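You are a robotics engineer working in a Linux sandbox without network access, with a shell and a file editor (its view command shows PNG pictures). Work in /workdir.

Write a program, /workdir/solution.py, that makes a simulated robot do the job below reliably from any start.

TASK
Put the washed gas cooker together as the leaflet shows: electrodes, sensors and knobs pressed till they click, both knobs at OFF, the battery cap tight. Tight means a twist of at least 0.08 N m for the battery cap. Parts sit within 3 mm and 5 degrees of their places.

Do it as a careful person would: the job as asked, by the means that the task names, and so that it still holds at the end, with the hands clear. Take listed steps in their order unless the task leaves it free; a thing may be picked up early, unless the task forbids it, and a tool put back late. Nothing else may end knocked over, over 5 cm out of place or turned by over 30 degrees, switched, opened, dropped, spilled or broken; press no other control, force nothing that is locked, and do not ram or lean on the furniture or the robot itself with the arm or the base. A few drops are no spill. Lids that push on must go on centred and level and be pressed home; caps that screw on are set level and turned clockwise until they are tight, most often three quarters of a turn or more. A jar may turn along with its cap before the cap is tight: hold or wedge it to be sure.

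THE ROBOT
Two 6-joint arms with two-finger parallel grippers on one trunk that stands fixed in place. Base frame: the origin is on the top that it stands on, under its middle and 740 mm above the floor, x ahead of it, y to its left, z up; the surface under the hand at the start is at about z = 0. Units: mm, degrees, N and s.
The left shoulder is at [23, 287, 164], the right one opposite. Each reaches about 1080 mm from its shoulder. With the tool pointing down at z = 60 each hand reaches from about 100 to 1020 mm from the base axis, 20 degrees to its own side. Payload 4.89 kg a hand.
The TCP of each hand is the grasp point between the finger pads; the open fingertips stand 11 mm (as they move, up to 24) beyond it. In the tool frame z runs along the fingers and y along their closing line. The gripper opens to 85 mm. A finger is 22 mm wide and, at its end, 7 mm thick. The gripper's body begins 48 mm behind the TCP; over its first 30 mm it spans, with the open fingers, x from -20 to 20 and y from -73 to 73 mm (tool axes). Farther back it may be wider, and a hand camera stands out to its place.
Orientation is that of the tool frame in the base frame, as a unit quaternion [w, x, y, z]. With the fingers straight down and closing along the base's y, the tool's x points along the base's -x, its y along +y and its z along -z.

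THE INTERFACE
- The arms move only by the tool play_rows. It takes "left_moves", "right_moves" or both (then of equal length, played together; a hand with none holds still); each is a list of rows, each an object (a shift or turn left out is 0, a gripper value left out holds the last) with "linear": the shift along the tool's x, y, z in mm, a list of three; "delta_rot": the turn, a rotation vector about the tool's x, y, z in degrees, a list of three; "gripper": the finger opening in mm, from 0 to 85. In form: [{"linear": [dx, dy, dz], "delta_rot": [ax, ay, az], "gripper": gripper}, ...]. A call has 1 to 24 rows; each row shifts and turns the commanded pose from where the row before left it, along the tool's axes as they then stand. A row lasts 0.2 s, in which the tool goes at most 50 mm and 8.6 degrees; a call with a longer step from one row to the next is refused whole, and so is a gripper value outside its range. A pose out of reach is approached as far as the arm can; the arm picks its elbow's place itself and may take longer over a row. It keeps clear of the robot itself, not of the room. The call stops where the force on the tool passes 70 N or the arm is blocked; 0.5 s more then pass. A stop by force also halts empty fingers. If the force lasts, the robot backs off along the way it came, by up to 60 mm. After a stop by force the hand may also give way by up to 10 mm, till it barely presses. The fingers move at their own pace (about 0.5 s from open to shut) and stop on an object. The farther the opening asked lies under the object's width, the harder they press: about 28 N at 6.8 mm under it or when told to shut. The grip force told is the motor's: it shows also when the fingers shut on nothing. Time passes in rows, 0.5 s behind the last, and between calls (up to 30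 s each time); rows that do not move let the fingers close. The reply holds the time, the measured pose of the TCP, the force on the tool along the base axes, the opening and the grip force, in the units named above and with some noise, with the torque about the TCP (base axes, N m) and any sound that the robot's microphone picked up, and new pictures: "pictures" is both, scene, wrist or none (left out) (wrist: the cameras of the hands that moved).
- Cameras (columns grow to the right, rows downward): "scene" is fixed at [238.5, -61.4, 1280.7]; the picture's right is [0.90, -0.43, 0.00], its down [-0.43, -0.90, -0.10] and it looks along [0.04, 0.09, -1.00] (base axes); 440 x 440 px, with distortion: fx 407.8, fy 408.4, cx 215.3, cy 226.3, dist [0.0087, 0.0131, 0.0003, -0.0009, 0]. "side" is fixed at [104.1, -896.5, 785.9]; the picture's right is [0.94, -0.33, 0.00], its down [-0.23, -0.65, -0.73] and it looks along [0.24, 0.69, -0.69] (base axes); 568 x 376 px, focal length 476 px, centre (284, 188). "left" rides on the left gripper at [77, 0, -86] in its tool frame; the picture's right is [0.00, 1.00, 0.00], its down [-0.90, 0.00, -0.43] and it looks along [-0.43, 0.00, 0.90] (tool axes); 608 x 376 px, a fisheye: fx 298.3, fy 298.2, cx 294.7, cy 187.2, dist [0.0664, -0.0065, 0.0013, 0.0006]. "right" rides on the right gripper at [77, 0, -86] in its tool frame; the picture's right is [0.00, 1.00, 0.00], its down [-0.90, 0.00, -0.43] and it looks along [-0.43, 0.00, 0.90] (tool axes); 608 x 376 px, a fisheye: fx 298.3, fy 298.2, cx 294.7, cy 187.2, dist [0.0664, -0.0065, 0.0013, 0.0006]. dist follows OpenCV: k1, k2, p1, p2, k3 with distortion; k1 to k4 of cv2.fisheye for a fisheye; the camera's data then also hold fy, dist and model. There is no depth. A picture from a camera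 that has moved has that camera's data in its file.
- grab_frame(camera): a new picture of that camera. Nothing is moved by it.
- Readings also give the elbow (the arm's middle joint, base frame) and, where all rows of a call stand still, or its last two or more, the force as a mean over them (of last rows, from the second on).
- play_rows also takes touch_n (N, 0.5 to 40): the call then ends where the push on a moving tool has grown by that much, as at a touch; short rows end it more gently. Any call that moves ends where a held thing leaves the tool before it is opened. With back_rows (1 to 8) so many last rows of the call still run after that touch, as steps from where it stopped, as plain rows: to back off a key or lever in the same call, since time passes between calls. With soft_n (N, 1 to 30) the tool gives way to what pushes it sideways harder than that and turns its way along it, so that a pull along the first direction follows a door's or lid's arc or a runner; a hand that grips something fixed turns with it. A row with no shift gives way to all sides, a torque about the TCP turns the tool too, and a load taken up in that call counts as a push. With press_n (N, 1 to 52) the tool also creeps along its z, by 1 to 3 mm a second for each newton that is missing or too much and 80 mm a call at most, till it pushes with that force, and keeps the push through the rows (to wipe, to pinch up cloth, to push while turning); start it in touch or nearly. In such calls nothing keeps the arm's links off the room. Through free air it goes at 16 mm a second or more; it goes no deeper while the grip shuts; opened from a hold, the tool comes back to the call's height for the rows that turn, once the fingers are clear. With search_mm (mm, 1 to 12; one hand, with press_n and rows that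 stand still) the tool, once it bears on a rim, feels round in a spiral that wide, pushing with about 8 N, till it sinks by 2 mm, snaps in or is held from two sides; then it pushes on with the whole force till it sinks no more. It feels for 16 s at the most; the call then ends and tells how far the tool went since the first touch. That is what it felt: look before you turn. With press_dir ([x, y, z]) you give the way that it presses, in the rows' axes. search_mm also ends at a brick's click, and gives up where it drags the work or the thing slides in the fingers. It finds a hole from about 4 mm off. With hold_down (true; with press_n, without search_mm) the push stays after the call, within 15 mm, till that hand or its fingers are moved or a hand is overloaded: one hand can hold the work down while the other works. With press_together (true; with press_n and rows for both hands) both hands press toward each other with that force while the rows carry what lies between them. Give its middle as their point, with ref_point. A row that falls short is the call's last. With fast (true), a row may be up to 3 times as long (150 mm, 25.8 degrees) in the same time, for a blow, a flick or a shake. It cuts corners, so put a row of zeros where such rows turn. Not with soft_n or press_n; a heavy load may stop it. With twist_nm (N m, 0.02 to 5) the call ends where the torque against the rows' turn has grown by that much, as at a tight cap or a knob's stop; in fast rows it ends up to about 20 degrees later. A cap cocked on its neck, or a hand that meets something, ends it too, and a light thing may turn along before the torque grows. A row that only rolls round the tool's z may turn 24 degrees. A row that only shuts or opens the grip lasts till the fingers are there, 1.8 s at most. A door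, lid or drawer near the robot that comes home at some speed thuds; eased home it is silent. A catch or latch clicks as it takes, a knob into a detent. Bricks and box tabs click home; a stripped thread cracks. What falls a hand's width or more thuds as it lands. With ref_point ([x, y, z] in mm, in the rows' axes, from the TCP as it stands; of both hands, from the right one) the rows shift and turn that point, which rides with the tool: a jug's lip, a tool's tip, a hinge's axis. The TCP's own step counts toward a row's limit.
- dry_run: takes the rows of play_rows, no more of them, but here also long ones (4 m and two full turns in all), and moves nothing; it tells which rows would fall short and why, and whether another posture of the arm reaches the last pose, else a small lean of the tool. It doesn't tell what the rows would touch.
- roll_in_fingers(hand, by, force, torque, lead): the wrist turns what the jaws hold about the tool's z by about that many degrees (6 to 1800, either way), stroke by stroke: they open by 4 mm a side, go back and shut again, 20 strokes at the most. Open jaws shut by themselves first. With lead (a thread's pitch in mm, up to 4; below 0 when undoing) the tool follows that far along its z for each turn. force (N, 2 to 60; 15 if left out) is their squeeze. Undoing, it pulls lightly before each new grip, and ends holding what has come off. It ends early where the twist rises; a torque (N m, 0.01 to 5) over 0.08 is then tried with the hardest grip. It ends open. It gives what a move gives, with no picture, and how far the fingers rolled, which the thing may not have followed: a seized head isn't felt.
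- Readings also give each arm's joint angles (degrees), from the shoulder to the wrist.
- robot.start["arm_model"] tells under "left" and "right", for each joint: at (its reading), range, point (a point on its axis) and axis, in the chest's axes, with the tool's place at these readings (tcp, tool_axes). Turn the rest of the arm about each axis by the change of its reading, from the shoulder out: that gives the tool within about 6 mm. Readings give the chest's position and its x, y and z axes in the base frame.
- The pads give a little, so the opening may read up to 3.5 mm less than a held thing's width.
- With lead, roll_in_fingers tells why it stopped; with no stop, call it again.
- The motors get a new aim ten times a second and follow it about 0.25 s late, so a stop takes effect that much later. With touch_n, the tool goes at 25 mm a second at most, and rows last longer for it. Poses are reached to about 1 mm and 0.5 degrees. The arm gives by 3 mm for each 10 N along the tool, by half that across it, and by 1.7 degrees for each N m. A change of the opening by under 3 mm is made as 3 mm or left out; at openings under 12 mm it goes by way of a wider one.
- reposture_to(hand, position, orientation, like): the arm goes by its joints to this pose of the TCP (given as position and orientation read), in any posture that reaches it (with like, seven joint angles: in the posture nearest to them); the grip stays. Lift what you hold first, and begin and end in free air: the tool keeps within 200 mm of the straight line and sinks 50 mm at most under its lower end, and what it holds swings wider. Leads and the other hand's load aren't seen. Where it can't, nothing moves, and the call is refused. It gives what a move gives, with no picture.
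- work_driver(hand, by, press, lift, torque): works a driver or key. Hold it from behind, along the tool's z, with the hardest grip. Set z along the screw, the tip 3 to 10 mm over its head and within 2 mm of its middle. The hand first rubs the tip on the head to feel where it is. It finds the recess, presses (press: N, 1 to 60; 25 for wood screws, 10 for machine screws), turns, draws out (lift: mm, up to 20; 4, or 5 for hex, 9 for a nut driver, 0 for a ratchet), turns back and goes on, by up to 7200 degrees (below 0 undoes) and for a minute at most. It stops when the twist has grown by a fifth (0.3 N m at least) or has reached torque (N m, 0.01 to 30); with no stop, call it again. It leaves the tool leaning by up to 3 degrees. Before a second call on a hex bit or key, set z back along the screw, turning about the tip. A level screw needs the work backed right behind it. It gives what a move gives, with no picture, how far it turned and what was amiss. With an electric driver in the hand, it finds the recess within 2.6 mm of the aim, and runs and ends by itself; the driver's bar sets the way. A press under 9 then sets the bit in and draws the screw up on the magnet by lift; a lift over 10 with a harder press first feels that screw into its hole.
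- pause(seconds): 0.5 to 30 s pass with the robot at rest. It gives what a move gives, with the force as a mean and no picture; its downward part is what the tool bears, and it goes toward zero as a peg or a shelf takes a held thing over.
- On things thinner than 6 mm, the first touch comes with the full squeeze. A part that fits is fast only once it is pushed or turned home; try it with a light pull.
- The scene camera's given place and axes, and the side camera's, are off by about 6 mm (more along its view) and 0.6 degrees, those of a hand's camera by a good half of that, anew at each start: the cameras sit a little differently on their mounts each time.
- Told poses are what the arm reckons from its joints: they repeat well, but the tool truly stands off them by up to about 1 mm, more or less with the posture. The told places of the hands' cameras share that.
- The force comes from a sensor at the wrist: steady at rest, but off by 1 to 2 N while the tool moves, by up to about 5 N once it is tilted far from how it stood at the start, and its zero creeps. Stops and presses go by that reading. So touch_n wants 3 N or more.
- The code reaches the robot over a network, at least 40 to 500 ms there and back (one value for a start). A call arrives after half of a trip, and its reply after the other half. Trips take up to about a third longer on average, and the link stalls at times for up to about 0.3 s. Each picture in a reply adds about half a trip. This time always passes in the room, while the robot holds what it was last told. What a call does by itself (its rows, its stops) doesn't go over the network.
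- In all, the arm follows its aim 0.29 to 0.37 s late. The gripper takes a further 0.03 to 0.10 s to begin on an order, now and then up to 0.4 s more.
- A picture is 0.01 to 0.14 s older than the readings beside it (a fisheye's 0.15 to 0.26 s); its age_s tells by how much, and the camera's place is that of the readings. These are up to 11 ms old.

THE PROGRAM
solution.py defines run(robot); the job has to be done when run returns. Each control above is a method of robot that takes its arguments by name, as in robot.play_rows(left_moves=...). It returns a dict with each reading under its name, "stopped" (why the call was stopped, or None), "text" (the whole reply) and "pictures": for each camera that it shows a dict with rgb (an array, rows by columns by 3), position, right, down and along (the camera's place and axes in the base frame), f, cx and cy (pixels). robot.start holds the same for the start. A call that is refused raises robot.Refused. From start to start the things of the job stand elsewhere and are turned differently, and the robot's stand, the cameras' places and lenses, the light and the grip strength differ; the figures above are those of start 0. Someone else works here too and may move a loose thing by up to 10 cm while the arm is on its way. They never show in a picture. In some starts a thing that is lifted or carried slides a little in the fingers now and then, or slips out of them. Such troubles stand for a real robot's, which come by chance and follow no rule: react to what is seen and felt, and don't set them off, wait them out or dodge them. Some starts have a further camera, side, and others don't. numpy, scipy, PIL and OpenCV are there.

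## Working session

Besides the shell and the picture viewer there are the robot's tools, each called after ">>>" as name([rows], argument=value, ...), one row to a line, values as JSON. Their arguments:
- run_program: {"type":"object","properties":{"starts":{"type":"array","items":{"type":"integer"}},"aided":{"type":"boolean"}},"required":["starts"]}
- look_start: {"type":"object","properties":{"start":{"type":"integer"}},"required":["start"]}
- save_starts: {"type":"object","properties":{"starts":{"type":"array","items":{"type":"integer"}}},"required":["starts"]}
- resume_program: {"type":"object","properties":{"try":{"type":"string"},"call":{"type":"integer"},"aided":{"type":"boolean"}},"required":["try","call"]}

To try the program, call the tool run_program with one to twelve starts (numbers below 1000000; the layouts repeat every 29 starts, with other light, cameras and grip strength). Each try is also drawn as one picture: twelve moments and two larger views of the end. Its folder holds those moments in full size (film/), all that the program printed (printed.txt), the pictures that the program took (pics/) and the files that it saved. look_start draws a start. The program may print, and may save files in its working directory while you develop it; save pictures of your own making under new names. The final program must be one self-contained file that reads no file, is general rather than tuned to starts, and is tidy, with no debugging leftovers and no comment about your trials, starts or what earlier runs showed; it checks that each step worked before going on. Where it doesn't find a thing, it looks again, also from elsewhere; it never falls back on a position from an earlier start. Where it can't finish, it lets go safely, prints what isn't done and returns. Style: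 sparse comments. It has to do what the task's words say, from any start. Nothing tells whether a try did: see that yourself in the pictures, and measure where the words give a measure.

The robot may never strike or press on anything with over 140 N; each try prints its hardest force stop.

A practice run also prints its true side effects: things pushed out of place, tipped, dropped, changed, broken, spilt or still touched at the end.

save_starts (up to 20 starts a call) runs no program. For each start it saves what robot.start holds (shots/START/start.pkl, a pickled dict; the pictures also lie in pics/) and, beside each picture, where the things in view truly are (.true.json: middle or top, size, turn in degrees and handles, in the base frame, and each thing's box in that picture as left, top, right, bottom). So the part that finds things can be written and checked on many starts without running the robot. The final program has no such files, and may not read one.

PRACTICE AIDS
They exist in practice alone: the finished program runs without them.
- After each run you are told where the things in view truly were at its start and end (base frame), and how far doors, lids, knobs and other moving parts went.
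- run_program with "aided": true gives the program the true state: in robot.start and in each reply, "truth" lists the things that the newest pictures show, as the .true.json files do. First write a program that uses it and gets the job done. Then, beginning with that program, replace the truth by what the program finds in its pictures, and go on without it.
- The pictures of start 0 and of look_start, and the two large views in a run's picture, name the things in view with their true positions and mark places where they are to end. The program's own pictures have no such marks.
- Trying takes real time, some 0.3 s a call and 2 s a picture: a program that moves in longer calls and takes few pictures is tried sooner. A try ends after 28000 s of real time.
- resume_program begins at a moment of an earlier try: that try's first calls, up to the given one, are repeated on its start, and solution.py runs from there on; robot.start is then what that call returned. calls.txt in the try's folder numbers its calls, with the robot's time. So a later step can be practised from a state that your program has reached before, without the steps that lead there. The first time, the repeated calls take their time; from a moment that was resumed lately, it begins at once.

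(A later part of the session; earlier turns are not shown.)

```bash
cd /workdir && cat dev/spy.py && cat dev/t72.py && cat dev/story.py dev/calls.py && grep -n "pop" runs/026_start145/calls.txt | head -20
```

```text
import pickle as _pk, time as _time, builtins as _bi, os as _os, traceback as _tb
_dbg = None
def print(*a, **k):
    global _dbg
    if _dbg is None: _dbg = open('debug.txt', 'w')
    _bi.print(*a, **k, file=_dbg, flush=True)
np.set_printoptions(suppress=True, linewidth=200)
DROP = 0
SCEN = 1
CAP = 3000
def _state(job):
    b = job.bench
    return dict(leaflet=b.leaflet, cooker=b.cooker, span=b.span, things=[(t.kind.name, t.pose, t.score, t.seated, t.doubted, t.fast, t.pushed) for t in b.things],
                seats=[b.things.index(s.thing) if s.thing else None for s in b.seats],
                hands=[(h.mount, h.calibrated, h.aim, h.first_pose, b.things.index(h.held) if h.held else None, h.in_hand) for h in b.hands])
class _TimeUp(Exception): pass
class Spy:
    def __init__(s,robot):
        global _dbg
        _dbg = None
        s._r=robot;s.start=robot.start;s.Refused=robot.Refused;s.n=0;s.f=open('log.pkl','wb');s.g=open('states.pkl','wb');s.h=open('hunts.pkl','wb');s.t=0
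        _pk.dump(('start',{},robot.start,''),s.f);s.tag='';s.t0=_time.time();s.retries=0;s.drops=0;s.skipped=[];s.real=0;s.here=0
        s.rng=np.random.default_rng(int(abs(sum(robot.start['left_position']))*10+robot.start['pictures']['left']['rgb'].sum()))
    def attach(s,job):
        s.job=job;fill=job.fill;assemble=job.assemble
        def safe():
            try: assemble()
            except _TimeUp: _bi.print('TIME UP at',s.tag)
            except Trouble: raise
            except Exception: _bi.print(_tb.format_exc()[-900:])
        job.assemble=safe
        if SCEN: s.scenarios(job)
        if not DROP and not SCEN: return
        def lenient(seat):
            i=job.bench.seats.index(seat);s.here=0
            if any(j in s.skipped for j in {8:[6],9:[7],10:[6,8],11:[7,9],17:[14],18:[15],19:[16]}.get(i,[])): return s.skipped.append(i)
            try: fill(seat)
            except Trouble as e: print('SKIP',e);s.skipped.append(i);job.scout.fruitless=0
            if SCEN and i==s.popat: s.popat=-1;s.pop(job)
        Bench.empty_seats=property(lambda b:[x for i,x in enumerate(b.seats) if not x.thing and i not in s.skipped])
        job.fill=lenient;inspect=job.inspect
        def look(b):
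            if s.skipped: raise Trouble('skipped')
            inspect(b)
        job.inspect=look
        def everywhere(kind): job.scout.fruitless=3
        job.scout.search_everywhere=everywhere
    def scenarios(s,job):
        b,rng,put,lower=job.bench,s.rng,job.put,job.lower
        todo={4:'ring',5:'ring',16:'table'};s.popat=rng.choice([5,9,13]);s.tube=rng.uniform()<.4
        for i in rng.choice([6,7,8,9,10,11,14,15,17,19],2,replace=False): todo[int(i)]='gap'
        def release(h,what):
            print('  INJECT',what);s.drops+=1
            h.grip(min(85,h.width+12));h.grip(0);raise Trouble('injected')
        def put2(seat):
            i=b.seats.index(seat);what=todo.pop(i,None);h=job.plan.hand
            for _ in range(12 if what else 0):
                E=job.plan.end.copy()
                if what=='ring': E[:3,3]+=compass(rng.uniform(0,360))*rng.uniform(12,32)+Z*45
                if what=='gap': E[:3,3]=apply(b.cooker,(rng.uniform(150,170),rng.uniform(-180,180),rng.uniform(30,50)))
                if what=='table': E=shift(*apply(b.cooker,(rng.uniform(-260,-200),rng.uniform(-100,100),10)))@turn(X,40)@frame(rotvec=rotvec_of(E))
                P=E@inverse(h.in_hand);q=h.arm.joints(P)
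                if q is not None and arm_clearance(h.arm,q[None],np.vstack([hand_balls(85),h.load]),b.room(h,h.held))[0]>6:
                    b.travel(h,P);release(h,what)
            return put(seat)
        def lower2(goal):
            h=job.plan.hand
            if s.tube and h.held.kind is BATTERY:
                s.tube=False;h.exactly(shift(z=46)@goal@inverse(h.in_hand),step=10);h.play(line(h.aim,shift(z=30)@goal@inverse(h.in_hand),4),touch_n=4);release(h,'tube')
            return lower(goal)
        job.put,job.lower=put2,lower2
    def pop(s,job):
        b=job.bench;seat=b.seats[s.rng.integers(4)];t=seat.thing;plan=t and job.planner.direct(t,t.pose)
        if not plan: return print('  INJECT pop impossible')
        job.plan=p=plan.adopt();h=p.hand;b.park(h.other);G=t.pose@p.hold.pose;out=s.rng.uniform()<.5
        b.travel(h,G@shift(z=-p.hold.back),p.hold.opening);h.straight(G,6);h.grip(0)
        h.straight(shift(z=45 if out else 7)@G,3)
        if out: h.straight(shift(*compass(s.rng.uniform(0,360))*30)@h.aim)
        h.grip(p.hold.opening);h.straight(h.aim@shift(z=-50));print('  INJECT pop',b.seats.index(seat),'out' if out else 'in place',h.popped)
    def mark(s,job,seat,attempt):
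        i=job.bench.seats.index(seat);s.tag=f'{i} {seat.kind.name}'
        if not any(t.kind is seat.kind and t.sits_at(job.bench.cooker@seat.pose) for t in job.bench.loose):
            print('==',s.tag,attempt,'#',s.n,s.t);s.retries+=attempt>0
            _pk.dump((s.n,s.t,i,_state(job)),s.g);s.g.flush()
        if s.t>CAP: raise _TimeUp
        if (DROP or SCEN) and attempt>11: raise Trouble('too many')
    def note_hunt(s,tr,what,kind,spot,count):
        print('  hunt',what,kind.name,np.round(spot),count,'#',s.n,'cpu',round(_time.process_time()))
        _pk.dump((s.n,what,kind.name,spot,count,_state(s.job)),s.h);s.h.flush()
    def finish(s,job):
        print('END',s.n,s.t,round(_time.time()-s.t0),round(_time.process_time()))
        _bi.print('seated',sum(bool(x.thing) for x in job.bench.seats),'retries',s.retries,'drops',s.real,s.drops,'skipped',s.skipped)
    def raw(s,name,kw):
        s.n+=1
        r=getattr(s._r,name)(**kw)
        _pk.dump((name,kw,r,s.tag),s.f);s.f.flush();s.t=r.get('time_s',s.t);s.last=r
        extra={k:v for k,v in r.items() if not k.startswith(('left_','right_','chest','text','pictures','time','stopped','truth','head pan','every row','stops so far')) and 'joints allow' not in k and 'hardest' not in k}
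        if 'leant' in r.get('text',''): _bi.print('LEANT',s.n,s.tag)
        if r['stopped'] or extra: print('   #%d'%s.n,name,{k:v for k,v in kw.items() if 'moves' not in k},str(r['stopped'])[:110],extra or '')
        return r
    def __getattr__(s,name):
        def call(**kw):
            h=next((h for h in s.job.bench.hands if h.held and h.side+'_moves' in kw),None)
            if DROP and h and s.here<2 and not h.lost and not {'touch_n','press_n'}&set(kw) and len(kw[h.side+'_moves'])>=7 and s.rng.uniform()<DROP/(1+2*s.here):
                rows=[dict(r) for r in kw[h.side+'_moves']];k=s.rng.integers(2,len(rows));rows[k]['gripper']=float(min(85,h.width+12));s.drops+=1;s.here+=1
                print('  INJECT row',k,'of',len(rows))
                s.raw(name,{h.side+'_moves':rows[:k+2]})
                r=dict(s.raw(name,{h.side+'_moves':[{'gripper':0}]}));r['stopped']='the held thing left the tool'
                return r
            r=s.raw(name,kw);s.real+='left the tool' in str(r['stopped'])
            return r
        return call
import sys; sys.path.insert(0,'/workdir/dev')
import glob,pickle,os
for d in sorted(glob.glob('/workdir/runs/02[2-5]_*')):
    if not os.path.exists(d+'/log.pkl'): continue
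    f=open(d+'/log.pkl','rb');L=[]
    while True:
        try: e=pickle.load(f)
        except Exception: break
        e[2].pop('pictures',None);L.append(e)
    out=[]
    for n,(name,kw,r,tag) in enumerate(L):
        s='left' if 'left_moves' in kw or kw.get('hand')=='left' else 'right'
        if 'left the tool' in str(r.get('stopped')): out.append(f"#{n} {tag.split()[0]} w {L[n-1][2].get(s+'_width')}>{r[s+'_width']}>{L[n+1][2].get(s+'_width')}")
        h=r.get('heard')
        if h and h not in('snap','thud'): out.append(f'#{n} {tag.split()[0]} HEARD {h}')
    print(os.path.basename(d),'; '.join(out))
import sys,re,glob
def vec(l,i=0): return re.findall(r'\[([^\[\]]*)\]',l)[i].split()
def iv(l,i=0): return ','.join(str(round(float(a))) for a in vec(l,i))
for run in sys.argv[1:]:
  for d in sorted(glob.glob('/workdir/runs/'+run),key=lambda s:int(s.split('start')[1])):
    print('#####',d.split('/')[-1]);rows=[];first=False
    for l in open(d+'/debug.txt'):
        l=l.rstrip()
        if l.startswith('=='):
            m=l.split('#');rows.append([m[0].split()[1],m[0].split()[-2][:5],m[1].split()[0],[]]);continue
        if not rows:
            if l.startswith('  missing') and '[]' not in l: print(l)
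            continue
        o=rows[-1][3]
        if l.startswith('  plan'): o.append(l.split()[1][0].upper()+l.split()[2][0]+('/t'+l.split('tilt')[1].split()[0] if l.split('tilt')[1].split()[0] not in('0','90') else '')+('>'+l.split()[-1] if l.split()[-1] not in('0','90') else ''))
        elif l.startswith('  look'):
            m=l.split(']')[2].split()[0]
            if m=='None' or float(m)<.42: o.append('look'+m)
        elif l.startswith('  INJECT'): o.append('INJ')
        elif 'left the tool' in l: o.append('DROP')
        elif 'passes' in l or 'blocked' in l: o.append('STOP')
        elif l.startswith('  hunt'): first=True;o.append('ex' if 'examine' in l else 'COMB');comb='comb' in l.split()[1]
        elif l.startswith('  fallen?') and first and not comb: first=False;o[-1]+='('+iv(l)+' t'+l.split('tilt')[1].split()[0]+' '+l.split('tilt')[1].split()[1]+')'
        elif l.startswith('  missing'): o.append('srch'+('' if '[]' in l else '!'))
        elif l.startswith('  pressed'):
            if abs(float(vec(l)[2]))>3 and l.endswith('False') and rows[-1][0]!='19': o.append('pr'+vec(l)[2])
        elif l.startswith('  searched'): o.append('sp'+vec(l)[2])
        elif l.startswith('  seen at'): o.append('seen'+l.split()[-1])
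        elif l.startswith('  pushed'): o.append('push'+l[-5:].strip()[0])
        elif l.startswith('  seated'): o.append('ok' if float(l.split()[-2])>.42 else 'ok?'+l.split()[-2])
        elif l.startswith('  set down'): o.append('sd')
        elif l.startswith('  COOKER'): o.append('CM')
        elif l.startswith('SKIP'): o.append('SKIP')
        elif not l.startswith((' ','END')): o.append('<'+l.split(': ')[-1].replace('there is ','').replace('it slipped out of the fingers','slip').replace('no room to grip it','room').replace('was stopped on its way','stop').replace('the left arm ','').replace('the right arm ','')[:22]+'>')
    last=None;out=[]
    for i,k,n,o in rows:
        if i!=last: out.append([f'{i} {k} #{n}:'])
        t=' '.join(o);t=re.sub(r'(INJ|DROP) <(stop|slip)>',r'\1',t)
        out[-1].append(t);last=i
    for o in out:
        t=' | '.join(o[1:])
        if not re.fullmatch(r'((S[lr] sd|[DS][lr]) \| )*D[lr] ok',t): print(o[0],t[:420])
import sys; sys.path.insert(0,'/workdir/dev')
from load import *
np.set_printoptions(suppress=True,linewidth=220,precision=1)
run=sys.argv[1];L=readlog(run)
for n in range(int(sys.argv[2]),int(sys.argv[3])+1):
    name,kw,r,tag=L[n];side='left' if 'left_moves' in kw or kw.get('hand')=='left' else 'right'
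    q=np.delete(r[side+'_joint angles'],2);T=tool_of(r,side)
    print(n,side[0],len(kw.get(side+'_moves',[])),{k:v for k,v in kw.items() if 'moves' not in k and k not in('press_dir','hand')},'q',q,'p',T[:3,3],'z',T[:3,2].round(2).tolist(),'F',r[side+'_contact_force'],'w',r[side+'_width'],'t',r['time_s'],str(r['stopped'] or '')[:60])
    if len(sys.argv)>4: print('      ',r['text'][:int(sys.argv[4])].replace('\n',' | '))
```

```bash
cd /workdir && sed -i "s#runs/02\[2-5\]_\*#runs/'+sys.argv[1]+'#" dev/t72.py && head -4 dev/t72.py && timeout 500 python3 dev/t72.py '026_start145' | cut -c1-1500; grep -n "pop\|pushed\|on top" runs/026_start145/debug.txt | head -60 | cut -c1-220
```

```text
import sys; sys.path.insert(0,'/workdir/dev')
import glob,pickle,os
for d in sorted(glob.glob('/workdir/runs/'+sys.argv[1]+'')):
    if not os.path.exists(d+'/log.pkl'): continue
026_start145 #64 0 w 8.8>0.0>0.0; #232 5 HEARD pop; #277 5 HEARD pop; #282 6 w 58.4>1.3>0.0; #372 6 HEARD pop; #382 6 HEARD pop; #426 7 HEARD pop; #490 8 HEARD pop; #534 9 HEARD pop; #548 9 HEARD pop; #685 10 HEARD pop; #695 10 HEARD pop; #774 13 w 6.1>0.0>0.0
199:   #232 play_rows {} None {'heard': 'pop'}
200:  INJECT pop 2 in place True
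204:  on top [ 0.4 -0.1  1.3] [-0.7  0.   0.6]
205:  pushed [ 0.5 -0.1  1. ] [-6.6  2.8 30.2] False
206:  pushed [ 0.6 -0.2  0.8] [-9.9  4.2 44.2] False
210:  on top [-0.2 -0.3  1. ] [ 0.5 -0.3  1.4]
211:  pushed [-0.1 -0.4  0.7] [-6.8  6.6 32. ] False
212:  pushed [-0.  -0.5  0.6] [-8.8  8.2 44.6] False
216:  on top [0.1 0.3 1.9] [-0.1 -0.4  1.7]
218:  pushed [ 1.9  2.1 -4.7] [-3.3  9.9 30.8] True
222:  on top [-0.1 -0.1  1. ] [-0.4 -0.3  1.4]
223:  pushed [ 0.5 -0.1 -1.3] [-6.8  6.1 30.8] False
224:  pushed [ 2.3  2.7 -4.8] [-3.2 13.1 45. ] False
225:   #277 play_rows {} None {'heard': 'pop'}
289:  on top [-0.1 -0.4 -0.2] [0.1 0.  0.6]
290:  pushed [ 0.  -0.2 -0.5] [-7.4 -5.5 32. ] False
291:  pushed [ 0.1  0.  -0.7] [-11.3  -8.4  47.1] False
295:  on top [ 0.2  0.2 -0.2] [ 0.1 -0.2  0.8]
296:  pushed [ 0.3  0.3 -0.5] [-8.6 -3.  31.3] False
297:  pushed [ 0.4  0.4 -0.6] [-11.8  -4.3  43.4] False
301:  on top [-0.4 -0.1 -0.3] [-0.1  0.   1.4]
302:  pushed [-1.7  2.5 -5.9] [-10.5   1.2  30.7] False
303:  pushed [-1.6  2.7 -6.1] [-13.7  -1.9  43.9] False
304:   #372 play_rows {} None {'heard': 'pop'}
309:  on top [-0.3 -0.4 -0.4] [ 0.  -0.1  1.5]
310:  pushed [-0.1 -0.2 -2.6] [-7.9 -3.6 30.8] False
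311:  pushed [-0.9  2.9 -5.9] [-13.7   2.4  46.6] False
312:   #382 play_rows {} None {'heard': 'pop'}
329:  on top [ 0.   0.2 -0.2] [0.1 0.  0.8]
330:  pushed [ 0.   0.4 -0.5] [-7.3 -5.7 32.2] False
331:  pushed [ 0.1  0.5 -0.6] [-10.5  -7.8  45. ] False
335:  on top [ 0.2  0.7 -0. ] [ 0.4 -0.1  1. ]
336:  pushed [ 0.5  0.7 -0.3] [-7.7 -3.8 31.6] False
337:  pushed [ 0.5  0.7 -0.4] [-9.3 -2.6 43.2] False
341:  on top [-0.2 -0.6 -0.6] [ 0.2 -0.1  1.4]
342:  pushed [-2.   2.3 -6.2] [-9.1  2.1 25.6] False
343:  pushed [-1.9  2.4 -6.4] [-14.   -1.4  45.3] False
344:   #426 play_rows {} None {'heard': 'pop'}
348:  on top [0.4 0.1 0.8] [0.3 0.1 1.2]
350:  pushed [ 1.4  0.7 -2.4] [-3.6 -2.5 31.7] True
367:  on top [0.4 0.5 1.3] [-0.1 -0.6  1. ]
368:  pushed [0.6 0.4 0.9] [-8.7  3.8 34.1] False
369:  pushed [0.7 0.4 0.8] [-11.4   5.2  43.6] False
373:  on top [-0.1  0.6  0.6] [-0.4 -0.2  1.3]
374:  pushed [0.2 0.4 0.3] [-6.5  5.8 30.4] False
375:  pushed [0.2 0.4 0.2] [-9.5  8.9 45. ] False
379:  on top [-0.1 -0.4  2.1] [-0.2  0.   2. ]
381:  pushed [ 1.1 -0.7 -1.5] [-6.7  2.2 34. ] True
385:  on top [-0.2 -0.1  1.6] [-0.5  0.2  1.3]
386:  pushed [ 0.5 -0.4 -0.6] [-8.2  6.9 30.7] False
387:  pushed [ 2.3  1.7 -3.9] [-4.2 12.9 42.7] False
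388:   #490 play_rows {} None {'heard': 'pop'}
406:  on top [ 0.3 -0.2  1.4] [-0.3  0.3  1. ]
407:  pushed [ 0.5 -0.2  1.1] [-8.3  5.  31.5] False
408:  pushed [ 0.6 -0.3  1. ] [-11.5   6.9  43.1] False
412:  on top [ 0.1 -0.2  0.9] [-0.7 -0.4  0.4]
413:  pushed [ 0.2 -0.3  0.6] [-7.   6.  31.9] False
414:  pushed [ 0.3 -0.4  0.5] [-9.9  8.7 44.5] False
418:  on top [-0.2 -0.1  0.9] [-0.9  0.5  1.8]
419:  pushed [ 0.1 -0.2 -1.9] [-9.2  3.9 31.7] False
```

```bash
cd /workdir && python3 dev/calls.py 026_start145 258 278 | cut -c1-250; grep -n "class Pin" -A45 src/d_parts.py; grep -n "SENSOR\|ELECTRODE" src/*.py
```

```text
258 l 20 {'pictures': 'wrist'} q [  15.9    9.8  103.6  113.7   90.3 -150.6] p [536.9 145.9 185.9] z [0.01, 0.0, -1.0] F [-0.6, -0.9, 0.3] w 85.1 t 908.1 
259 l 16 {'pictures': 'wrist'} q [ 14.7   5.5 108.6 114.6  89.8 -61.9] p [509.9 162.8 185.1] z [0.01, -0.0, -1.0] F [0.0, -0.2, -0.1] w 85.1 t 912.2 
260 l 16 {'pictures': 'wrist'} q [ 18.5   5.7 108.5 114.5  90.1  32.1] p [492.6 134.4 184.8] z [0.01, -0.0, -1.0] F [-0.2, -0.2, 0.3] w 85.1 t 916.3 
261 l 16 {'pictures': 'wrist'} q [ 19.1  10.1 103.2 113.2  89.8 122.4] p [520.5 118.  185. ] z [-0.0, -0.0, -1.0] F [-0.3, -0.3, 0.1] w 85.1 t 920.4 
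262 l 20 {'pictures': 'wrist'} q [ 16.6   9.7 108.5 118.1  89.9   0.9] p [516.5 143.5 155.1] z [-0.0, 0.0, -1.0] F [-0.4, -0.7, 0.5] w 0.0 t 925.3 
263 l 4 {} q [ 16.6  11.2 110.3 121.4  90.    0.4] p [516.6 143.8 133.5] z [-0.0, 0.0, -1.0] F [-0.6, 0.5, 0.8] w 0.0 t 927.0 
264 l 9 {'touch_n': 4} q [ 16.6  11.7 110.7 122.4  89.9   0.4] p [516.6 143.6 127.3] z [-0.0, -0.0, -1.0] F [-0.1, -0.4, 1.7] w 0.0 t 929.2 stopped in row 8 (left hand): the force on the tool changed 
265 l 8 {'press_n': 32} q [ 16.5  12.2 111.5 124.   90.3   0.3] p [518.4 145.4 120.7] z [0.01, 0.0, -1.0] F [-3.3, 9.9, 30.8] w 0.0 t 931.6 
266 l 3 {} q [ 16.6  10.5 109.7 120.3  89.9   0.3] p [516.7 143.5 142.5] z [0.0, -0.0, -1.0] F [-0.5, 0.3, -0.1] w 0.0 t 933.0 
267 l 24 {} q [  34.9   27.    80.1  107.    89.9 -147.8] p [530.3 -71.8 185. ] z [-0.0, 0.0, -1.0] F [0.0, 0.5, 0.2] w 85.1 t 938.6 
268 l 2 {'pictures': 'wrist'} q [  34.9   27.    80.1  107.    89.9 -147.7] p [530.3 -71.8 185. ] z [-0.0, 0.0, -1.0] F [-0.4, 0.4, 0.4] w 85.1 t 939.8 
269 l 16 {'pictures': 'wrist'} q [ 34.3  22.7  86.7 109.5  90.1 -58.4] p [508.5 -48.1 184.8] z [0.0, -0.0, -1.0] F [0.0, 0.0, -0.3] w 85.1 t 943.8 
270 l 16 {'pictures': 'wrist'} q [ 37.3  22.7  86.5 109.1  90.3  34.5] p [483.9 -69.8 184.6] z [0.0, 0.01, -1.0] F [-0.1, 0.5, 0.0] w 85.1 t 947.9 
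271 l 16 {'pictures': 'wrist'} q [ 37.7  26.9  80.3 107.5  90.1 124.9] p [506.8 -93.9 185.1] z [0.0, -0.0, -1.0] F [-0.2, -0.3, 0.5] w 85.1 t 952.0 
272 l 20 {'pictures': 'wrist'} q [ 35.7  26.1  86.1 112.2  90.1   5.1] p [509.3 -67.8 155.2] z [-0.0, 0.0, -1.0] F [-0.7, -0.4, 0.3] w 0.0 t 957.0 
273 l 4 {} q [ 35.8  27.2  87.9 115.1  90.1   4.7] p [508.3 -68.1 133.3] z [-0.0, 0.0, -1.0] F [-0.4, -0.1, -0.2] w 0.0 t 958.7 
274 l 8 {'touch_n': 4} q [ 35.8  27.6  88.4 116.   90.    4.7] p [508.6 -68.2 126.4] z [0.0, 0.0, -1.0] F [-0.4, -0.3, 1.4] w 0.0 t 960.9 stopped in row 8 (left hand): the force on the tool changed 
275 l 8 {'press_n': 32} q [ 35.7  27.7  88.7 116.6  89.9   4.5] p [509.2 -68.2 124.1] z [0.0, -0.0, -1.0] F [-6.8, 6.1, 30.8] w 0.0 t 963.3 
276 l 8 {'press_n': 45} q [ 35.6  27.8  89.2 117.4  90.3   4.4] p [511.  -65.4 120.6] z [0.01, 0.0, -1.0] F [-3.2, 13.1, 45.0] w 0.0 t 965.6 
277 l 3 {} q [ 35.6  27.2  87.6 114.6  89.8   4.5] p [508.9 -67.8 134.7] z [-0.0, -0.0, -1.0] F [0.1, 0.1, -0.7] w 0.0 t 967.0 
278 l 20 {'pictures': 'wrist'} q [ 61.5  70.4  20.8  91.7  68.2 -88.3] p [ 289.6 -473.    74.4] z [-0.32, -0.18, -0.93] F [0.2, 0.3, 0.2] w 71.2 t 972.4 
src/d_parts.py:378:PINS = SENSOR, ELECTRODE = [
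src/d_parts.py:437:    out = [Seat(kind, frame(b.sockets[i] + 6.5 * Z)) for i, kind in enumerate((SENSOR, ELECTRODE)) for b in BURNERS]
```

```bash
cd /workdir && cat src/d_parts.py
```

```text
# ---------------------------------------------------------------- the cooker and its parts
# The cooker's frame lies in the middle of its plate, x to the rear, y to the left.

def tube(bore, radius, height):
    return Shape((bore, 0), (radius, 0), (radius, height), (bore, height))


def facing(yaw, lean=0.0, roll=0.0):
    """A hand that points down. Its camera trails the heading yaw; a positive lean lifts the camera."""
    return turn(Z, yaw) @ turn(X, roll) @ turn(Y, lean) @ DOWN


@dataclass
class Hold:
    """A way to grip a part: the tool's pose in the part's frame.

    The hand comes along its fingers from back mm away. Shutting may shift the part: the tool then has the pose shut.
    If the fingers would meet the cooker, the part is let go a drop above its seat."""
    pose: np.ndarray
    width: float
    opening: float
    cost: float = 0
    shut: np.ndarray = None
    back: float = 0
    drop: float = 0

    @property
    def carrying(self):
        return replace(self, pose=self.pose if self.shut is None else self.shut,
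                       opening=min(self.opening, self.width + 13, self.width * 2.5))

    def turned(self, T, cost=0):
        return replace(self, pose=T @ self.pose, shut=T @ self.carrying.pose, cost=self.cost + cost)


@dataclass(eq=False)
class Kind:
    """A round part. The fingers reach down its widest wall to the height reach; entry is the depth of its seat."""
    name: str
    colour: str
    shape: Shape
    reach: float
    entry: float
    push: float = 6
    turns = np.arange(0, 360, 15)
    look_back = 55
    drop = 0
    round = True

    @property
    def clicks(self):
        return self.push >= 20

    @property
    def thickness(self):
        """What lies between the fingers."""
        return 2 * self.shape.radius if self.shape.bore < 30 else 5

    @property
    def wall(self):
        """The heights between which the part is widest."""
        heights = self.shape.profile[self.shape.profile[:, 0] > self.shape.radius - 1.5, 1]
        return heights.min(), heights.max()

    @property
    def reversal(self):
        """Turns the part upside down about the middle of its widest wall."""
        return shift(z=sum(self.wall)) @ turn(X, 180)

    def edges(self, eye):
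        return self.shape.edges(eye)

    def outline(self, eye):
        edges = self.edges(eye)
        return edges[edges[:, 2] > 0.45 * self.shape.height] if eye[2] > 2 * norm(eye[:2]) else edges

    def skin(self, eye):
        """Points on the surface that show the part's colour."""
        p = self.shape.profile
        if abs(eye[2]) < 0.4 * norm(eye[:2]):
            return compass(heading_of(eye) + np.arange(-35, 36, 5)) * self.shape.radius + Z * np.mean(self.wall)
        areas = (p[:, 0] ** 2 - np.roll(p[:, 0], -1) ** 2) * np.sign(eye[2])
        return circle(*(p + np.roll(p, -1, 0))[areas.argmax()] / 2, count=24)[:, :3]

    def patches(self, eye, lying):
        return [(self.colour, self.skin(eye))]

    def corners(self):
        return self.shape.corners

    def surface(self):
        return self.shape.surface

    def hull(self):
        r, h = self.shape.radius, self.shape.height
        return np.vstack([circle(r, z, count=int(max(6, r / 2)))[:, :3] for z in (0, h)])

    def pieces(self):
        """Convex pieces that together cover the part."""
        if self.shape.bore < 30:
            return [self.hull()]
        return [np.vstack([compass([a, a + 22.5]) * r + z * Z for r, z in self.shape.profile])
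                for a in np.arange(0, 360, 22.5)]

    def bears(self, T, xy):
        return norm(xy - T[:2, 3]) < self.shape.radius

    def posts(self, T):
        """The part as obstacles."""
        if tilt_of(T) < 4:
            return self.upright_posts(T)
        return [(x, y, 0, 3, z) for x, y, z in apply(T, self.corners())]

    def upright_posts(self, T):
        return self.shape.posts(T[:3, 3])

    def laid(self, T):
        """The part in the attitude T with its middle over the origin and its lowest point at z = 0."""
        x, y, _ = apply(T, Z * self.shape.height / 2)
        return shift(-x, -y, -apply(T, self.corners())[:, 2].min()) @ T

    def restings(self):
        return [shift()]

    def tumblings(self):
        """Attitudes that stand for all in which the part may lie after a fall, by their tilt."""
        return {tilt: [self.laid(turn(Z, yaw) @ turn(Y, -tilt)) for yaw in np.arange(count) * 360 / count]
                for tilt, count in ((0, 1), (14, 6), (28, 10), (45, 12), (66, 16), (90, 16))}

    def alikes(self, T):
        """The poses that have much the same outline, the likeliest first."""
        return [T, T @ self.reversal]

    def across(self, reach, lean, room=13):
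        width = 2 * self.shape.radius
        corner = np.sign(lean) * np.interp(abs(lean), (0, 12, 22, 42, 55), (0, 3, 7, 7, 9))
        drop = (11 - abs(corner)) * np.sin(np.radians(abs(lean)))
        pose = shift(z=reach + drop) @ facing(0, lean) @ shift(x=corner, z=-fingertip(width))
        return Hold(pose, width, min(width + room, 85), abs(lean) / 4)

    def holds(self, thing):
        """Grips that serve to fit the part. The wrist can turn the battery cap only if the hand is upright."""
        leans = () if self is BATTERY_CAP else (12, 22, 32, 42, -12, -22, -32)
        return [self.across(self.reach, 0)] + [self.across(self.reach, lean).turned(shift(), 12 * (self is KNOB))
                                               for lean in leans]

    def askew(self, lean, roll, aside, depth):
        """A grip that holds the middle of the wall aside of the pads' middle; shutting takes out the roll."""
        width, (cos, sin, _) = 2 * self.shape.radius, compass(abs(roll))
        pose, shut = (shift(z=np.mean(self.wall)) @ facing(0, lean, angle)
                      @ shift(x=aside, z=depth + sin * width / 2 - fingertip(width)) for angle in (roll, 0))
        return Hold(pose, width, width * cos + np.ptp(self.wall) * sin + 6, 12 + abs(roll) / 3 + abs(aside) / 2, shut)

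    def shifting_holds(self, thing, rng=None):
        """Grips that only lift the part out of a tight place, or turn it over. With rng, they are drawn at random."""
        low, high = self.wall
        holds = [self.across(reach, lean, room).turned(shift(), cost + (13 - room) / 2)
                 for reach, cost in ((low + 1.2, 0), (max(high - 9, low + 2.5), 3), (high - 3.5, 9))
                 for lean in (0, 22, -22, 42, -42, 60, -52) for room in (13, 6)]
        if rng:
            holds = [self.askew(*grip) for grip in rng.uniform((-95, -12, -9, 1), (95, 12, 9, 5), (250, 4))]
        return [hold.turned(self.reversal) for hold in holds] if thing.overturned else holds


class SpillRing(Kind):
    """Too wide for the jaws; it hangs level when the pads lie flat on its sloping wall."""
    look_back = 85
    drop = 4.5

    @property
    def reversal(self):
        return shift(z=self.shape.height) @ turn(X, 180)

    def pinch(self, roll, depth, cost=0):
        """A hand that rolls less than the wall slopes gets deeper; the ring then swings until its wall lies flat."""
        width = 5 + (41 - roll) / 5.5
        pose = shift(y=-self.shape.radius, z=14.2) @ facing(0, roll=roll) @ shift(y=width / 2 - 0.7, z=depth - fingertip(5))
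        shut = shift(y=1.35 - self.shape.radius, z=14.2) @ facing(0, roll=41) @ shift(z=depth - fingertip(5))
        return [Hold(pose @ T, 5, width + 7.5, cost + i, shut @ T) for i, T in enumerate((shift(), turn(Z, 180)))]

    def holds(self, thing):
        """On the cooker it must not swing, or it may hook a pin."""
        if thing.pose[2, 3] < 50:
            return self.pinch(8, 12)
        return self.pinch(41, 12) + self.pinch(41, 9, 3) + self.pinch(30, 9, 9) + self.pinch(8, 12, 40)

    def shifting_holds(self, thing, rng=None):
        middle = shift(y=-(self.shape.bore + 8.4), z=7.4)
        if thing.overturned:
            return [hold.turned(middle @ turn(X, 180) @ inverse(middle)) for hold in self.pinch(41, 7)]
        swinging = 36 * (thing.pose[2, 3] > 50)
        return self.holds(thing) + [hold for pinch in (
            (-5, 11, 4 + swinging), (22, 10, 6 + swinging), (8, 8.5, 12 + swinging), (35, 7.5, 14))
            for hold in self.pinch(*pinch)]


class PanSupport(Kind):
    """A ring with four fins; it is gripped by one of them."""
    turns = np.arange(0, 360, 90)
    look_back = 120
    round = False

    def edges(self, eye):
        edges = [self.shape.edges(eye - 10.5 * Z) + np.r_[10.5 * Z, 0, 0, 0]]
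        for yaw in self.turns:
            T = turn(Z, yaw)
            near = 2.55 * np.sign(apply(inverse(T), eye)[1])
            edges.append(moved(T, np.vstack([
                segment((31, -near, 58.3), (75, -near, 58.3)), segment((31, near, 46.8), (65, near, 46.8)),
                segment((30.5, -2, 58.3), (30.5, 2, 58.3), 1.3), segment((75.3, -2, 58.3), (75.3, 2, 58.3), 1.3)])))
        return np.vstack(edges)

    def skin(self, eye):
        return super().skin(eye) + 10.5 * Z

    def corners(self):
        fins = [compass(self.turns) * r + z * Z for r, z in [(72, 0), (75, 38)] + [(r, 58) for r in range(31, 76, 11)]]
        return np.vstack(fins + [super().corners() + 10.5 * Z])

    def surface(self):
        return self.corners()

    def hull(self):
        return np.vstack([circle(76, 10, count=32)[:, :3]] + [compass(self.turns) * 74 + z * Z for z in (0, 58)])

    def pieces(self):
        fin = [(x, y, z) for y in (-3, 3) for x, z in ((30, 46), (30, 59), (76, 59), (76, 46))]
        leg = list(itertools.product((65, 76), (-3, 3), (0, 59)))
        return ([piece + 10.5 * Z for piece in super().pieces()]
                + [apply(turn(Z, yaw), piece) for yaw in self.turns for piece in (fin, leg)])

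    def upright_posts(self, T):
        fins = apply(T, [out * r for out in compass(self.turns) for r in range(33, 76, 8)])
        return [(*T[:2, 3], 67, 76, T[2, 3] + 18)] + [(x, y, 0, 4.5, z + 59) for x, y, z in fins]

    def restings(self):
        return [turn(Z, yaw) for yaw in range(0, 90, 6)]

    def alikes(self, T):
        return [T @ turn(Z, yaw) for yaw in range(0, 90, 10)]

    def holds(self, thing):
        return [Hold(shift(x=-43, z=self.reach) @ facing(yaw, lean) @ shift(z=-fingertip(5)), 5, 20, cost)
                for yaw, lean, cost in ((0, 0, 0), (180, 0, 2), (0, 20, 5), (0, -20, 5), (180, 20, 6), (180, -20, 6))]

    def shifting_holds(self, thing, rng=None):
        return self.holds(thing) + [Hold(shift(x=-60, z=47) @ facing(yaw, lean) @ shift(z=-fingertip(5)), 5, 20, 9)
                                    for yaw in (0, 180) for lean in (0, 45, -45)]


class Rod(Kind):
    """A slim part. Lying (x up), it is gripped with a leaning hand, so that it can be stood up."""

    def skin(self, eye, heights=(17, 20, 23, 26)):
        spots = compass(heading_of(eye) + np.array([-25, 0, 25])) * self.shape.radius
        return np.vstack([spots + Z * z for z in heights])

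    def patches(self, eye, lying):
        top = circle(self.shape.radius * 0.7, self.shape.profile[:, 1][-4], count=12)[:, :3]
        flank = [(self.colour, self.skin(eye))] * int(eye[2] < 5 * norm(eye[:2]))
        return flank + [('white' if self is BATTERY else self.colour, top)] * int(eye[2] > 2 * norm(eye[:2]))

    def posts(self, T):
        if tilt_of(T) < 20:
            return self.upright_posts(T)
        spots = apply(T, np.outer(np.linspace(0.1, 0.9, 6) * self.shape.height, Z))
        return [(x, y, 0, self.shape.radius, z + self.shape.radius) for x, y, z in spots]

    def restings(self):
        return [self.laid(turn(Z, yaw) @ LYING) for yaw in range(0, 360, 15)] + [shift()] * (self is BATTERY)

    def tumblings(self):
        return {tilt: [self.laid(turn(Z, yaw) @ turn(Y, tilt - 90) @ LYING) for yaw in np.arange(count) * 360 / count]
                for tilt, count in ((0, 1), (42, 12), (68, 24), (90, 24))}

    def alikes(self, T):
        return super().alikes(T) if tilt_of(T) > 25 else [T]

    def holds(self, thing):
        if not thing.lying:
            return super().holds(thing)
        r, holds = self.shape.radius, []
        for lean in (30, 25, 36, 42, 20):
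            cos, sin, _ = compass(lean)
            along = 39 + r * cos / sin if self is BATTERY else self.reach + min(1.8 * r * cos / sin, 19.5)
            pose = shift(0.5 - r, 0, along) @ inverse(LYING) @ facing(180, -lean) @ shift(x=-11, z=-fingertip(2 * r))
            drop = (self.reach + 22 * cos - along) * (self is BATTERY)
            holds.append(Hold(pose, 2 * r, 2 * r + 9, abs(lean - 30) / 3, drop=drop))
        return holds

    def lying_hold(self, yaw, lean, aside, room=9):
        """A grip whose closing line is turned by yaw from across the part. The part lies aside of the pads' middle."""
        r, length, askew = self.shape.radius, self.shape.height, abs(wrap(yaw, 180))
        (cos, sin, _), (upright, slanted, _) = compass([askew, lean])
        width = 2 * r if askew <= 45 else length * sin
        opening = max(2 * r, min(length, 22 / max(cos, 0.1)) * sin + 2 * r * cos * (askew < 70)) + room
        depth = (r - 0.5 - 11 * abs(slanted) + aside * slanted) / upright
        pose, shut = (shift(z=length * (0.56 if askew < 45 else 0.5)) @ inverse(LYING) @ facing(a, lean)
                      @ shift(x=aside, z=depth - fingertip(width))
                      for a in (yaw, yaw - wrap(yaw, 180) * (askew <= 45)))
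        cost = np.interp(askew, (0, 30, 45, 60, 75, 90), (0, 3, 12, 14, 6, 5)) + abs(lean) / 5 + (9 - room)
        return Hold(pose, width, opening, cost + abs(aside - 7 * np.sign(lean)) / 2, shut)

    def shifting_holds(self, thing, rng=None):
        """A lying part may be lifted across its width, by its ends, or askew. With rng, the grips are drawn at
        random from all that would do."""
        if not thing.lying:
            return super().shifting_holds(thing)
        askew = [(0, 0), (0, 5), (15, 7), (30, 7), (42, 7), (55, 7)]
        across = askew + [(0, 12), (15, 0), (30, 12)]
        by_ends = [(0, 0), (0, 4.5), (0, 8), (10, 5), (10, -2), (25, 7), (42, 8), (55, 8)]
        styles = {0: across, 15: askew, 30: askew, 45: askew[:4], 60: askew[:2], 75: askew[:2], 90: by_ends}
        grips = [(yaw, *style) for yaw in range(0, 360, 15) for lean, aside in styles[abs(wrap(yaw, 180))]
                 for style in {(lean, aside), (-lean, -aside)}]
        if rng:
            yaws = np.r_[rng.uniform(0, 360, 1500), rng.normal(90, 5, 400), rng.normal(270, 5, 400)]
            drawn = np.column_stack([yaws, rng.normal(0, 16, len(yaws)), rng.uniform(-14, 14, len(yaws))])
            grips = [(*grip, 5.5) for grip in drawn if self.grasps(*grip)]
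        holds = [self.lying_hold(*grip) for grip in grips]
        return holds + [hold.turned(shift(x=self.shape.radius - 2), 10) for hold in holds if thing.perched]

    def grasps(self, yaw, lean, aside):
        """Whether both pads would meet the lying part."""
        askew = abs(wrap(yaw, 180))
        swing = np.cos(np.radians(askew)) * self.shape.height / 2 * (askew > 45)
        lift = 11 * abs(np.sin(np.radians(lean))) - (aside - swing * np.sign(lean)) * np.sin(np.radians(lean))
        return abs(aside) + swing < (14 - askew / 6 if askew <= 45 else 10) and lift < self.shape.radius - 1.5


class Battery(Rod):
    """Blue, with a white band at its plus end, which belongs on top."""

    def edges(self, eye):
        band = circle(self.shape.radius, 34)
        return np.vstack([super().edges(eye), band[np.sum(band[:, :2] * (eye - band[:, :3])[:, :2], 1) > norm(eye)]])

    def patches(self, eye, lying):
        if lying:
            return [('bright blue', self.skin(eye, (6, 13, 20, 27))), ('white', self.skin(eye, (39, 42, 45)))]
        return super().patches(eye, lying)


class Rack(Kind):
    round = False

    def restings(self):
        return [turn(Z, yaw) for yaw in range(-90, 90, 3)]

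    def bears(self, T, xy):
        return np.all(np.abs((xy - T[:2, 3]) @ T[:2, :2]) < (18, 90), -1)

    def skin(self, eye):
        return np.array([(x, y, 17.8) for x in (-11, 11) for y in range(-80, 81, 20)])

    def hull(self):
        return np.array(list(itertools.product((-18, 18), range(-90, 91, 45), (0, 17.8))))

    def edges(self, eye):
        corners = [(18, 90, 17.8), (-18, 90, 17.8), (-18, -90, 17.8), (18, -90, 17.8)]
        return np.vstack([segment(a, b, 5) for a, b in zip(corners, np.roll(corners, 1, 0))]
                         + [circle(2.5, 17.8, (0, y), 10) for y in RACK_HOLES])

    def upright_posts(self, T):
        return [(x, y, 0, 7, 18) for x, y, _ in apply(T, [(x, y, 0) for x in (-11.5, 0, 11.5)
                                                          for y in np.linspace(-84, 84, 21)])]


# Redness, yellowness and lightness against the table's wood: the usual values and their spread.
COLOURS = {'navy': ((-0.17, -0.39, -1.05), (0.06, 0.1, 0.35)), 'black': ((-0.1, -0.19, -0.8), (0.06, 0.08, 0.35)),
           'grey': ((-0.12, -0.21, 0.1), (0.06, 0.08, 0.4)), 'white': ((-0.1, -0.17, 0.3), (0.06, 0.08, 0.3)),
           'brass': ((0.04, 0.26, 0), (0.09, 0.2, 0.45)), 'copper': ((0.26, 0.1, -0.25), (0.11, 0.13, 0.4)),
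           'red': ((0.8, -0.1, -0.5), (0.35, 0.2, 0.5)), 'wood': ((0.08, 0.03, 0), (0.08, 0.1, 0.4)),
           'blue': ((-0.2, -0.3, -0.85), (0.17, 0.22, 0.35)), 'bright blue': ((-0.5, -0.5, -0.5), (0.2, 0.15, 0.4))}
PLANES = np.array([4, 8, 13, 18, 24, 50, 58, 66, 70, 75, 80, 85, 112, 120])
LYING = turn(Z, 180) @ turn(Y, -90)
PINS = SENSOR, ELECTRODE = [
    Rod(name, colour, Shape((0, 0), (2.1, 0), (2.1, 9), (4.4, 9), (4.4, 28), (tip, 28), (tip, 33), (0, 33)), 12.5, 9, 24)
    for name, colour, tip in (('flame sensor', 'copper', 1.8), ('spark electrode', 'white', 1.2))]
BATTERY = Battery('battery', 'blue', Shape((0, 0), (7, 0), (7, 48.7), (2.5, 48.7), (2.5, 50), (0, 50)), 40, 42)
BATTERY_CAP = Kind('battery cap', 'red', tube(0, 14.1, 23.8), 8, 11, 4)
BEZEL = Kind('knob bezel', 'grey', Shape((9, 0), (26.4, 0), (26.2, 7), (9, 8.1)), 1.2, 9)
KNOB = Kind('gas knob', 'black', Shape((0, 0), (19.1, 0), (17.7, 23.7), (0, 23.7)), 8, 15, 24)
PAN_SUPPORT = PanSupport('pan support', 'black', tube(67.6, 75.5, 7), 43, 8)
RACK = Rack('rack', 'wood', tube(0, 18, 18), 0, 0)
RACK_HOLES = (-72, -36, 36, 72)


class Burner:
    def __init__(self, size, y, grown):
        self.centre = np.array([40, y, 0])
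        g = grown
        self.disc = Shape((0, 0), (38.8 + g, 0), (38.8 + g, 5.1), (10, 6), (10, 15), (8.4, 17), (0, 17))
        self.sockets = [self.centre + compass(a) * (31.45 + g) for a in (-45, 45)]
        self.cups = self.centre + compass([0, 90, 180, 270]) * 72
        self.stem = np.array([-83, y, 0])
        self.spill_ring = SpillRing(f'{size} spill ring', 'navy', Shape(
            (40.25 + g, 1), (46 + g, 0), (55.9 + g, 14.2), (53.5 + g, 14.2)), 0, 42)
        collar = [(21, 14.7), (20.8, 20.2), (18.2, 20.4), (18.2, 15), (10.9, 15)] if g else [
            (13.5, 14.5), (13.4, 19.8), (11.2, 20)]
        self.head = Kind(f'{size} burner head', 'grey', Shape(
            (10.9, 0), (21.9 + g, 0), (21.9 + g, 14.6), *collar), 3, 12)
        self.flame_ring = Kind(f'{size} flame ring', 'brass', Shape(
            (14.4 + g, 0), (22 + g, 0), (22 + g, 11.5), (15.3 + g, 11)), 2, 7)
        self.cap = Kind(f'{size} burner cap', 'black', Shape(
            (0, 0), (13 + g, 0), (13 + g, 6.5), (22 + g, 6.5), (22 + g, 14), (0, 14)), 7.5, 8)


BURNERS = [Burner('large', 103, 7.05), Burner('small', -103, 0)]
PLATE = np.array([(130, 209.7, 0), (-130, 209.7, 0), (-130, -209.7, 0), (130, -209.7, 0)])
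PLATE_HEIGHT = 61.5
PLATE_RIM = np.vstack([segment(a, b, 6) for a, b in zip(PLATE, np.roll(PLATE, 1, 0))])
BODY = np.vstack([PLATE_RIM[:, :3], PLATE_RIM[:, :3] - PLATE_HEIGHT * Z])
SOCKET, CUP, BATTERY_TUBE = tube(2.6, 5.8, 15.4), tube(6.2, 8.2, 6.6), tube(7.7, 10, 8.1)
STEM = Shape((0, 0), (8.35, 0), (8.35, 6.2), (3, 8), (3, 23.5), (0, 23.5))
FITTINGS = [(BATTERY_TUBE, np.array([-83, 0, 0]))] + [
    fitting for b in BURNERS for fitting in [(b.disc, b.centre), (STEM, b.stem)]
    + [(SOCKET, p) for p in b.sockets] + [(CUP, p) for p in b.cups]]


def cooker_edges(eye):
    return np.vstack([PLATE_RIM] + [circle(3, 0, (-116.3, b.centre[1])) for b in BURNERS]
                     + [shape.edges(eye - p) + np.r_[p, 0, 0, 0] for shape, p in FITTINGS])


@dataclass(eq=False)
class Seat:
    """Where a part belongs, in the cooker's frame."""
    kind: Kind
    pose: np.ndarray
    thing: object = None


def seats():
    """All places, in the leaflet's order."""
    out = [Seat(kind, frame(b.sockets[i] + 6.5 * Z)) for i, kind in enumerate((SENSOR, ELECTRODE)) for b in BURNERS]
    for name, z in (('spill_ring', 0), ('head', 6), ('flame_ring', 20.6), ('cap', 25.6)):
        out += [Seat(getattr(b, name), frame(b.centre + z * Z)) for b in BURNERS]
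    out += [Seat(PAN_SUPPORT, frame(b.centre)) for b in BURNERS]
    out += [Seat(BEZEL, frame(b.stem)) for b in BURNERS] + [Seat(BATTERY, shift(-83, 0, -29.5))]
    return out + [Seat(KNOB, frame(b.stem + 9.6 * Z, 180 * Z)) for b in BURNERS] + [Seat(BATTERY_CAP, shift(-83, 0, 0))]


@dataclass(eq=False)
class Thing:
    kind: Kind
    pose: np.ndarray
    score: float = 1
    seated: bool = False
    doubted: bool = False
    fast: bool = False
    pushed: bool = False

    @property
    def lying(self):
        return isinstance(self.kind, Rod) and 25 < tilt_of(self.pose) < 155

    @property
    def overturned(self):
        return not self.lying and tilt_of(self.pose) > 112

    @property
    def perched(self):
        """Whether it rests askew or on something else."""
        if self.lying:
            return self.middle[2] > self.kind.shape.radius + 3
        return tilt_of(self.pose) > 7

    @property
    def middle(self):
        return apply(self.pose, Z * self.kind.shape.height / 2)

    def beside(self, other):
        return norm((other.middle - self.middle)[:2]) < 9 + min(self.kind.shape.radius, other.kind.shape.radius) / 3

    def sits_at(self, goal):
        D = inverse(goal) @ self.pose
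        turned = abs(wrap(heading_of(D[:3, 0]), 90 if self.kind is PAN_SUPPORT else 360))
        if turned > 5 and self.kind in (PAN_SUPPORT, KNOB):
            return False
        aside = inverse(goal)[:3] @ np.r_[self.middle, 1] - Z * self.kind.shape.height / 2
        return norm(aside[:2]) < 2.7 and abs(aside[2]) < 3 and tilt_of(D) < (9 if self.kind in PINS else 4.5)

    def edges(self, eye):
        """A slim part that stands in the rack or in the battery tube shows only what is above the brim."""
        edges, foot = self.kind.edges(eye), self.pose[2, 3]
        for low, high, brim in (2, 12, 17.5), (26, 38, 70.5):
            if isinstance(self.kind, Rod) and tilt_of(self.pose) < 25 and low < foot < high:
                return edges[edges[:, 2] + foot > brim]
        return edges

    def turned(self):
        """The poses that look alike, or nearly."""
        return [self.pose] if self.lying else [self.pose @ turn(Z, a) for a in self.kind.turns]
```

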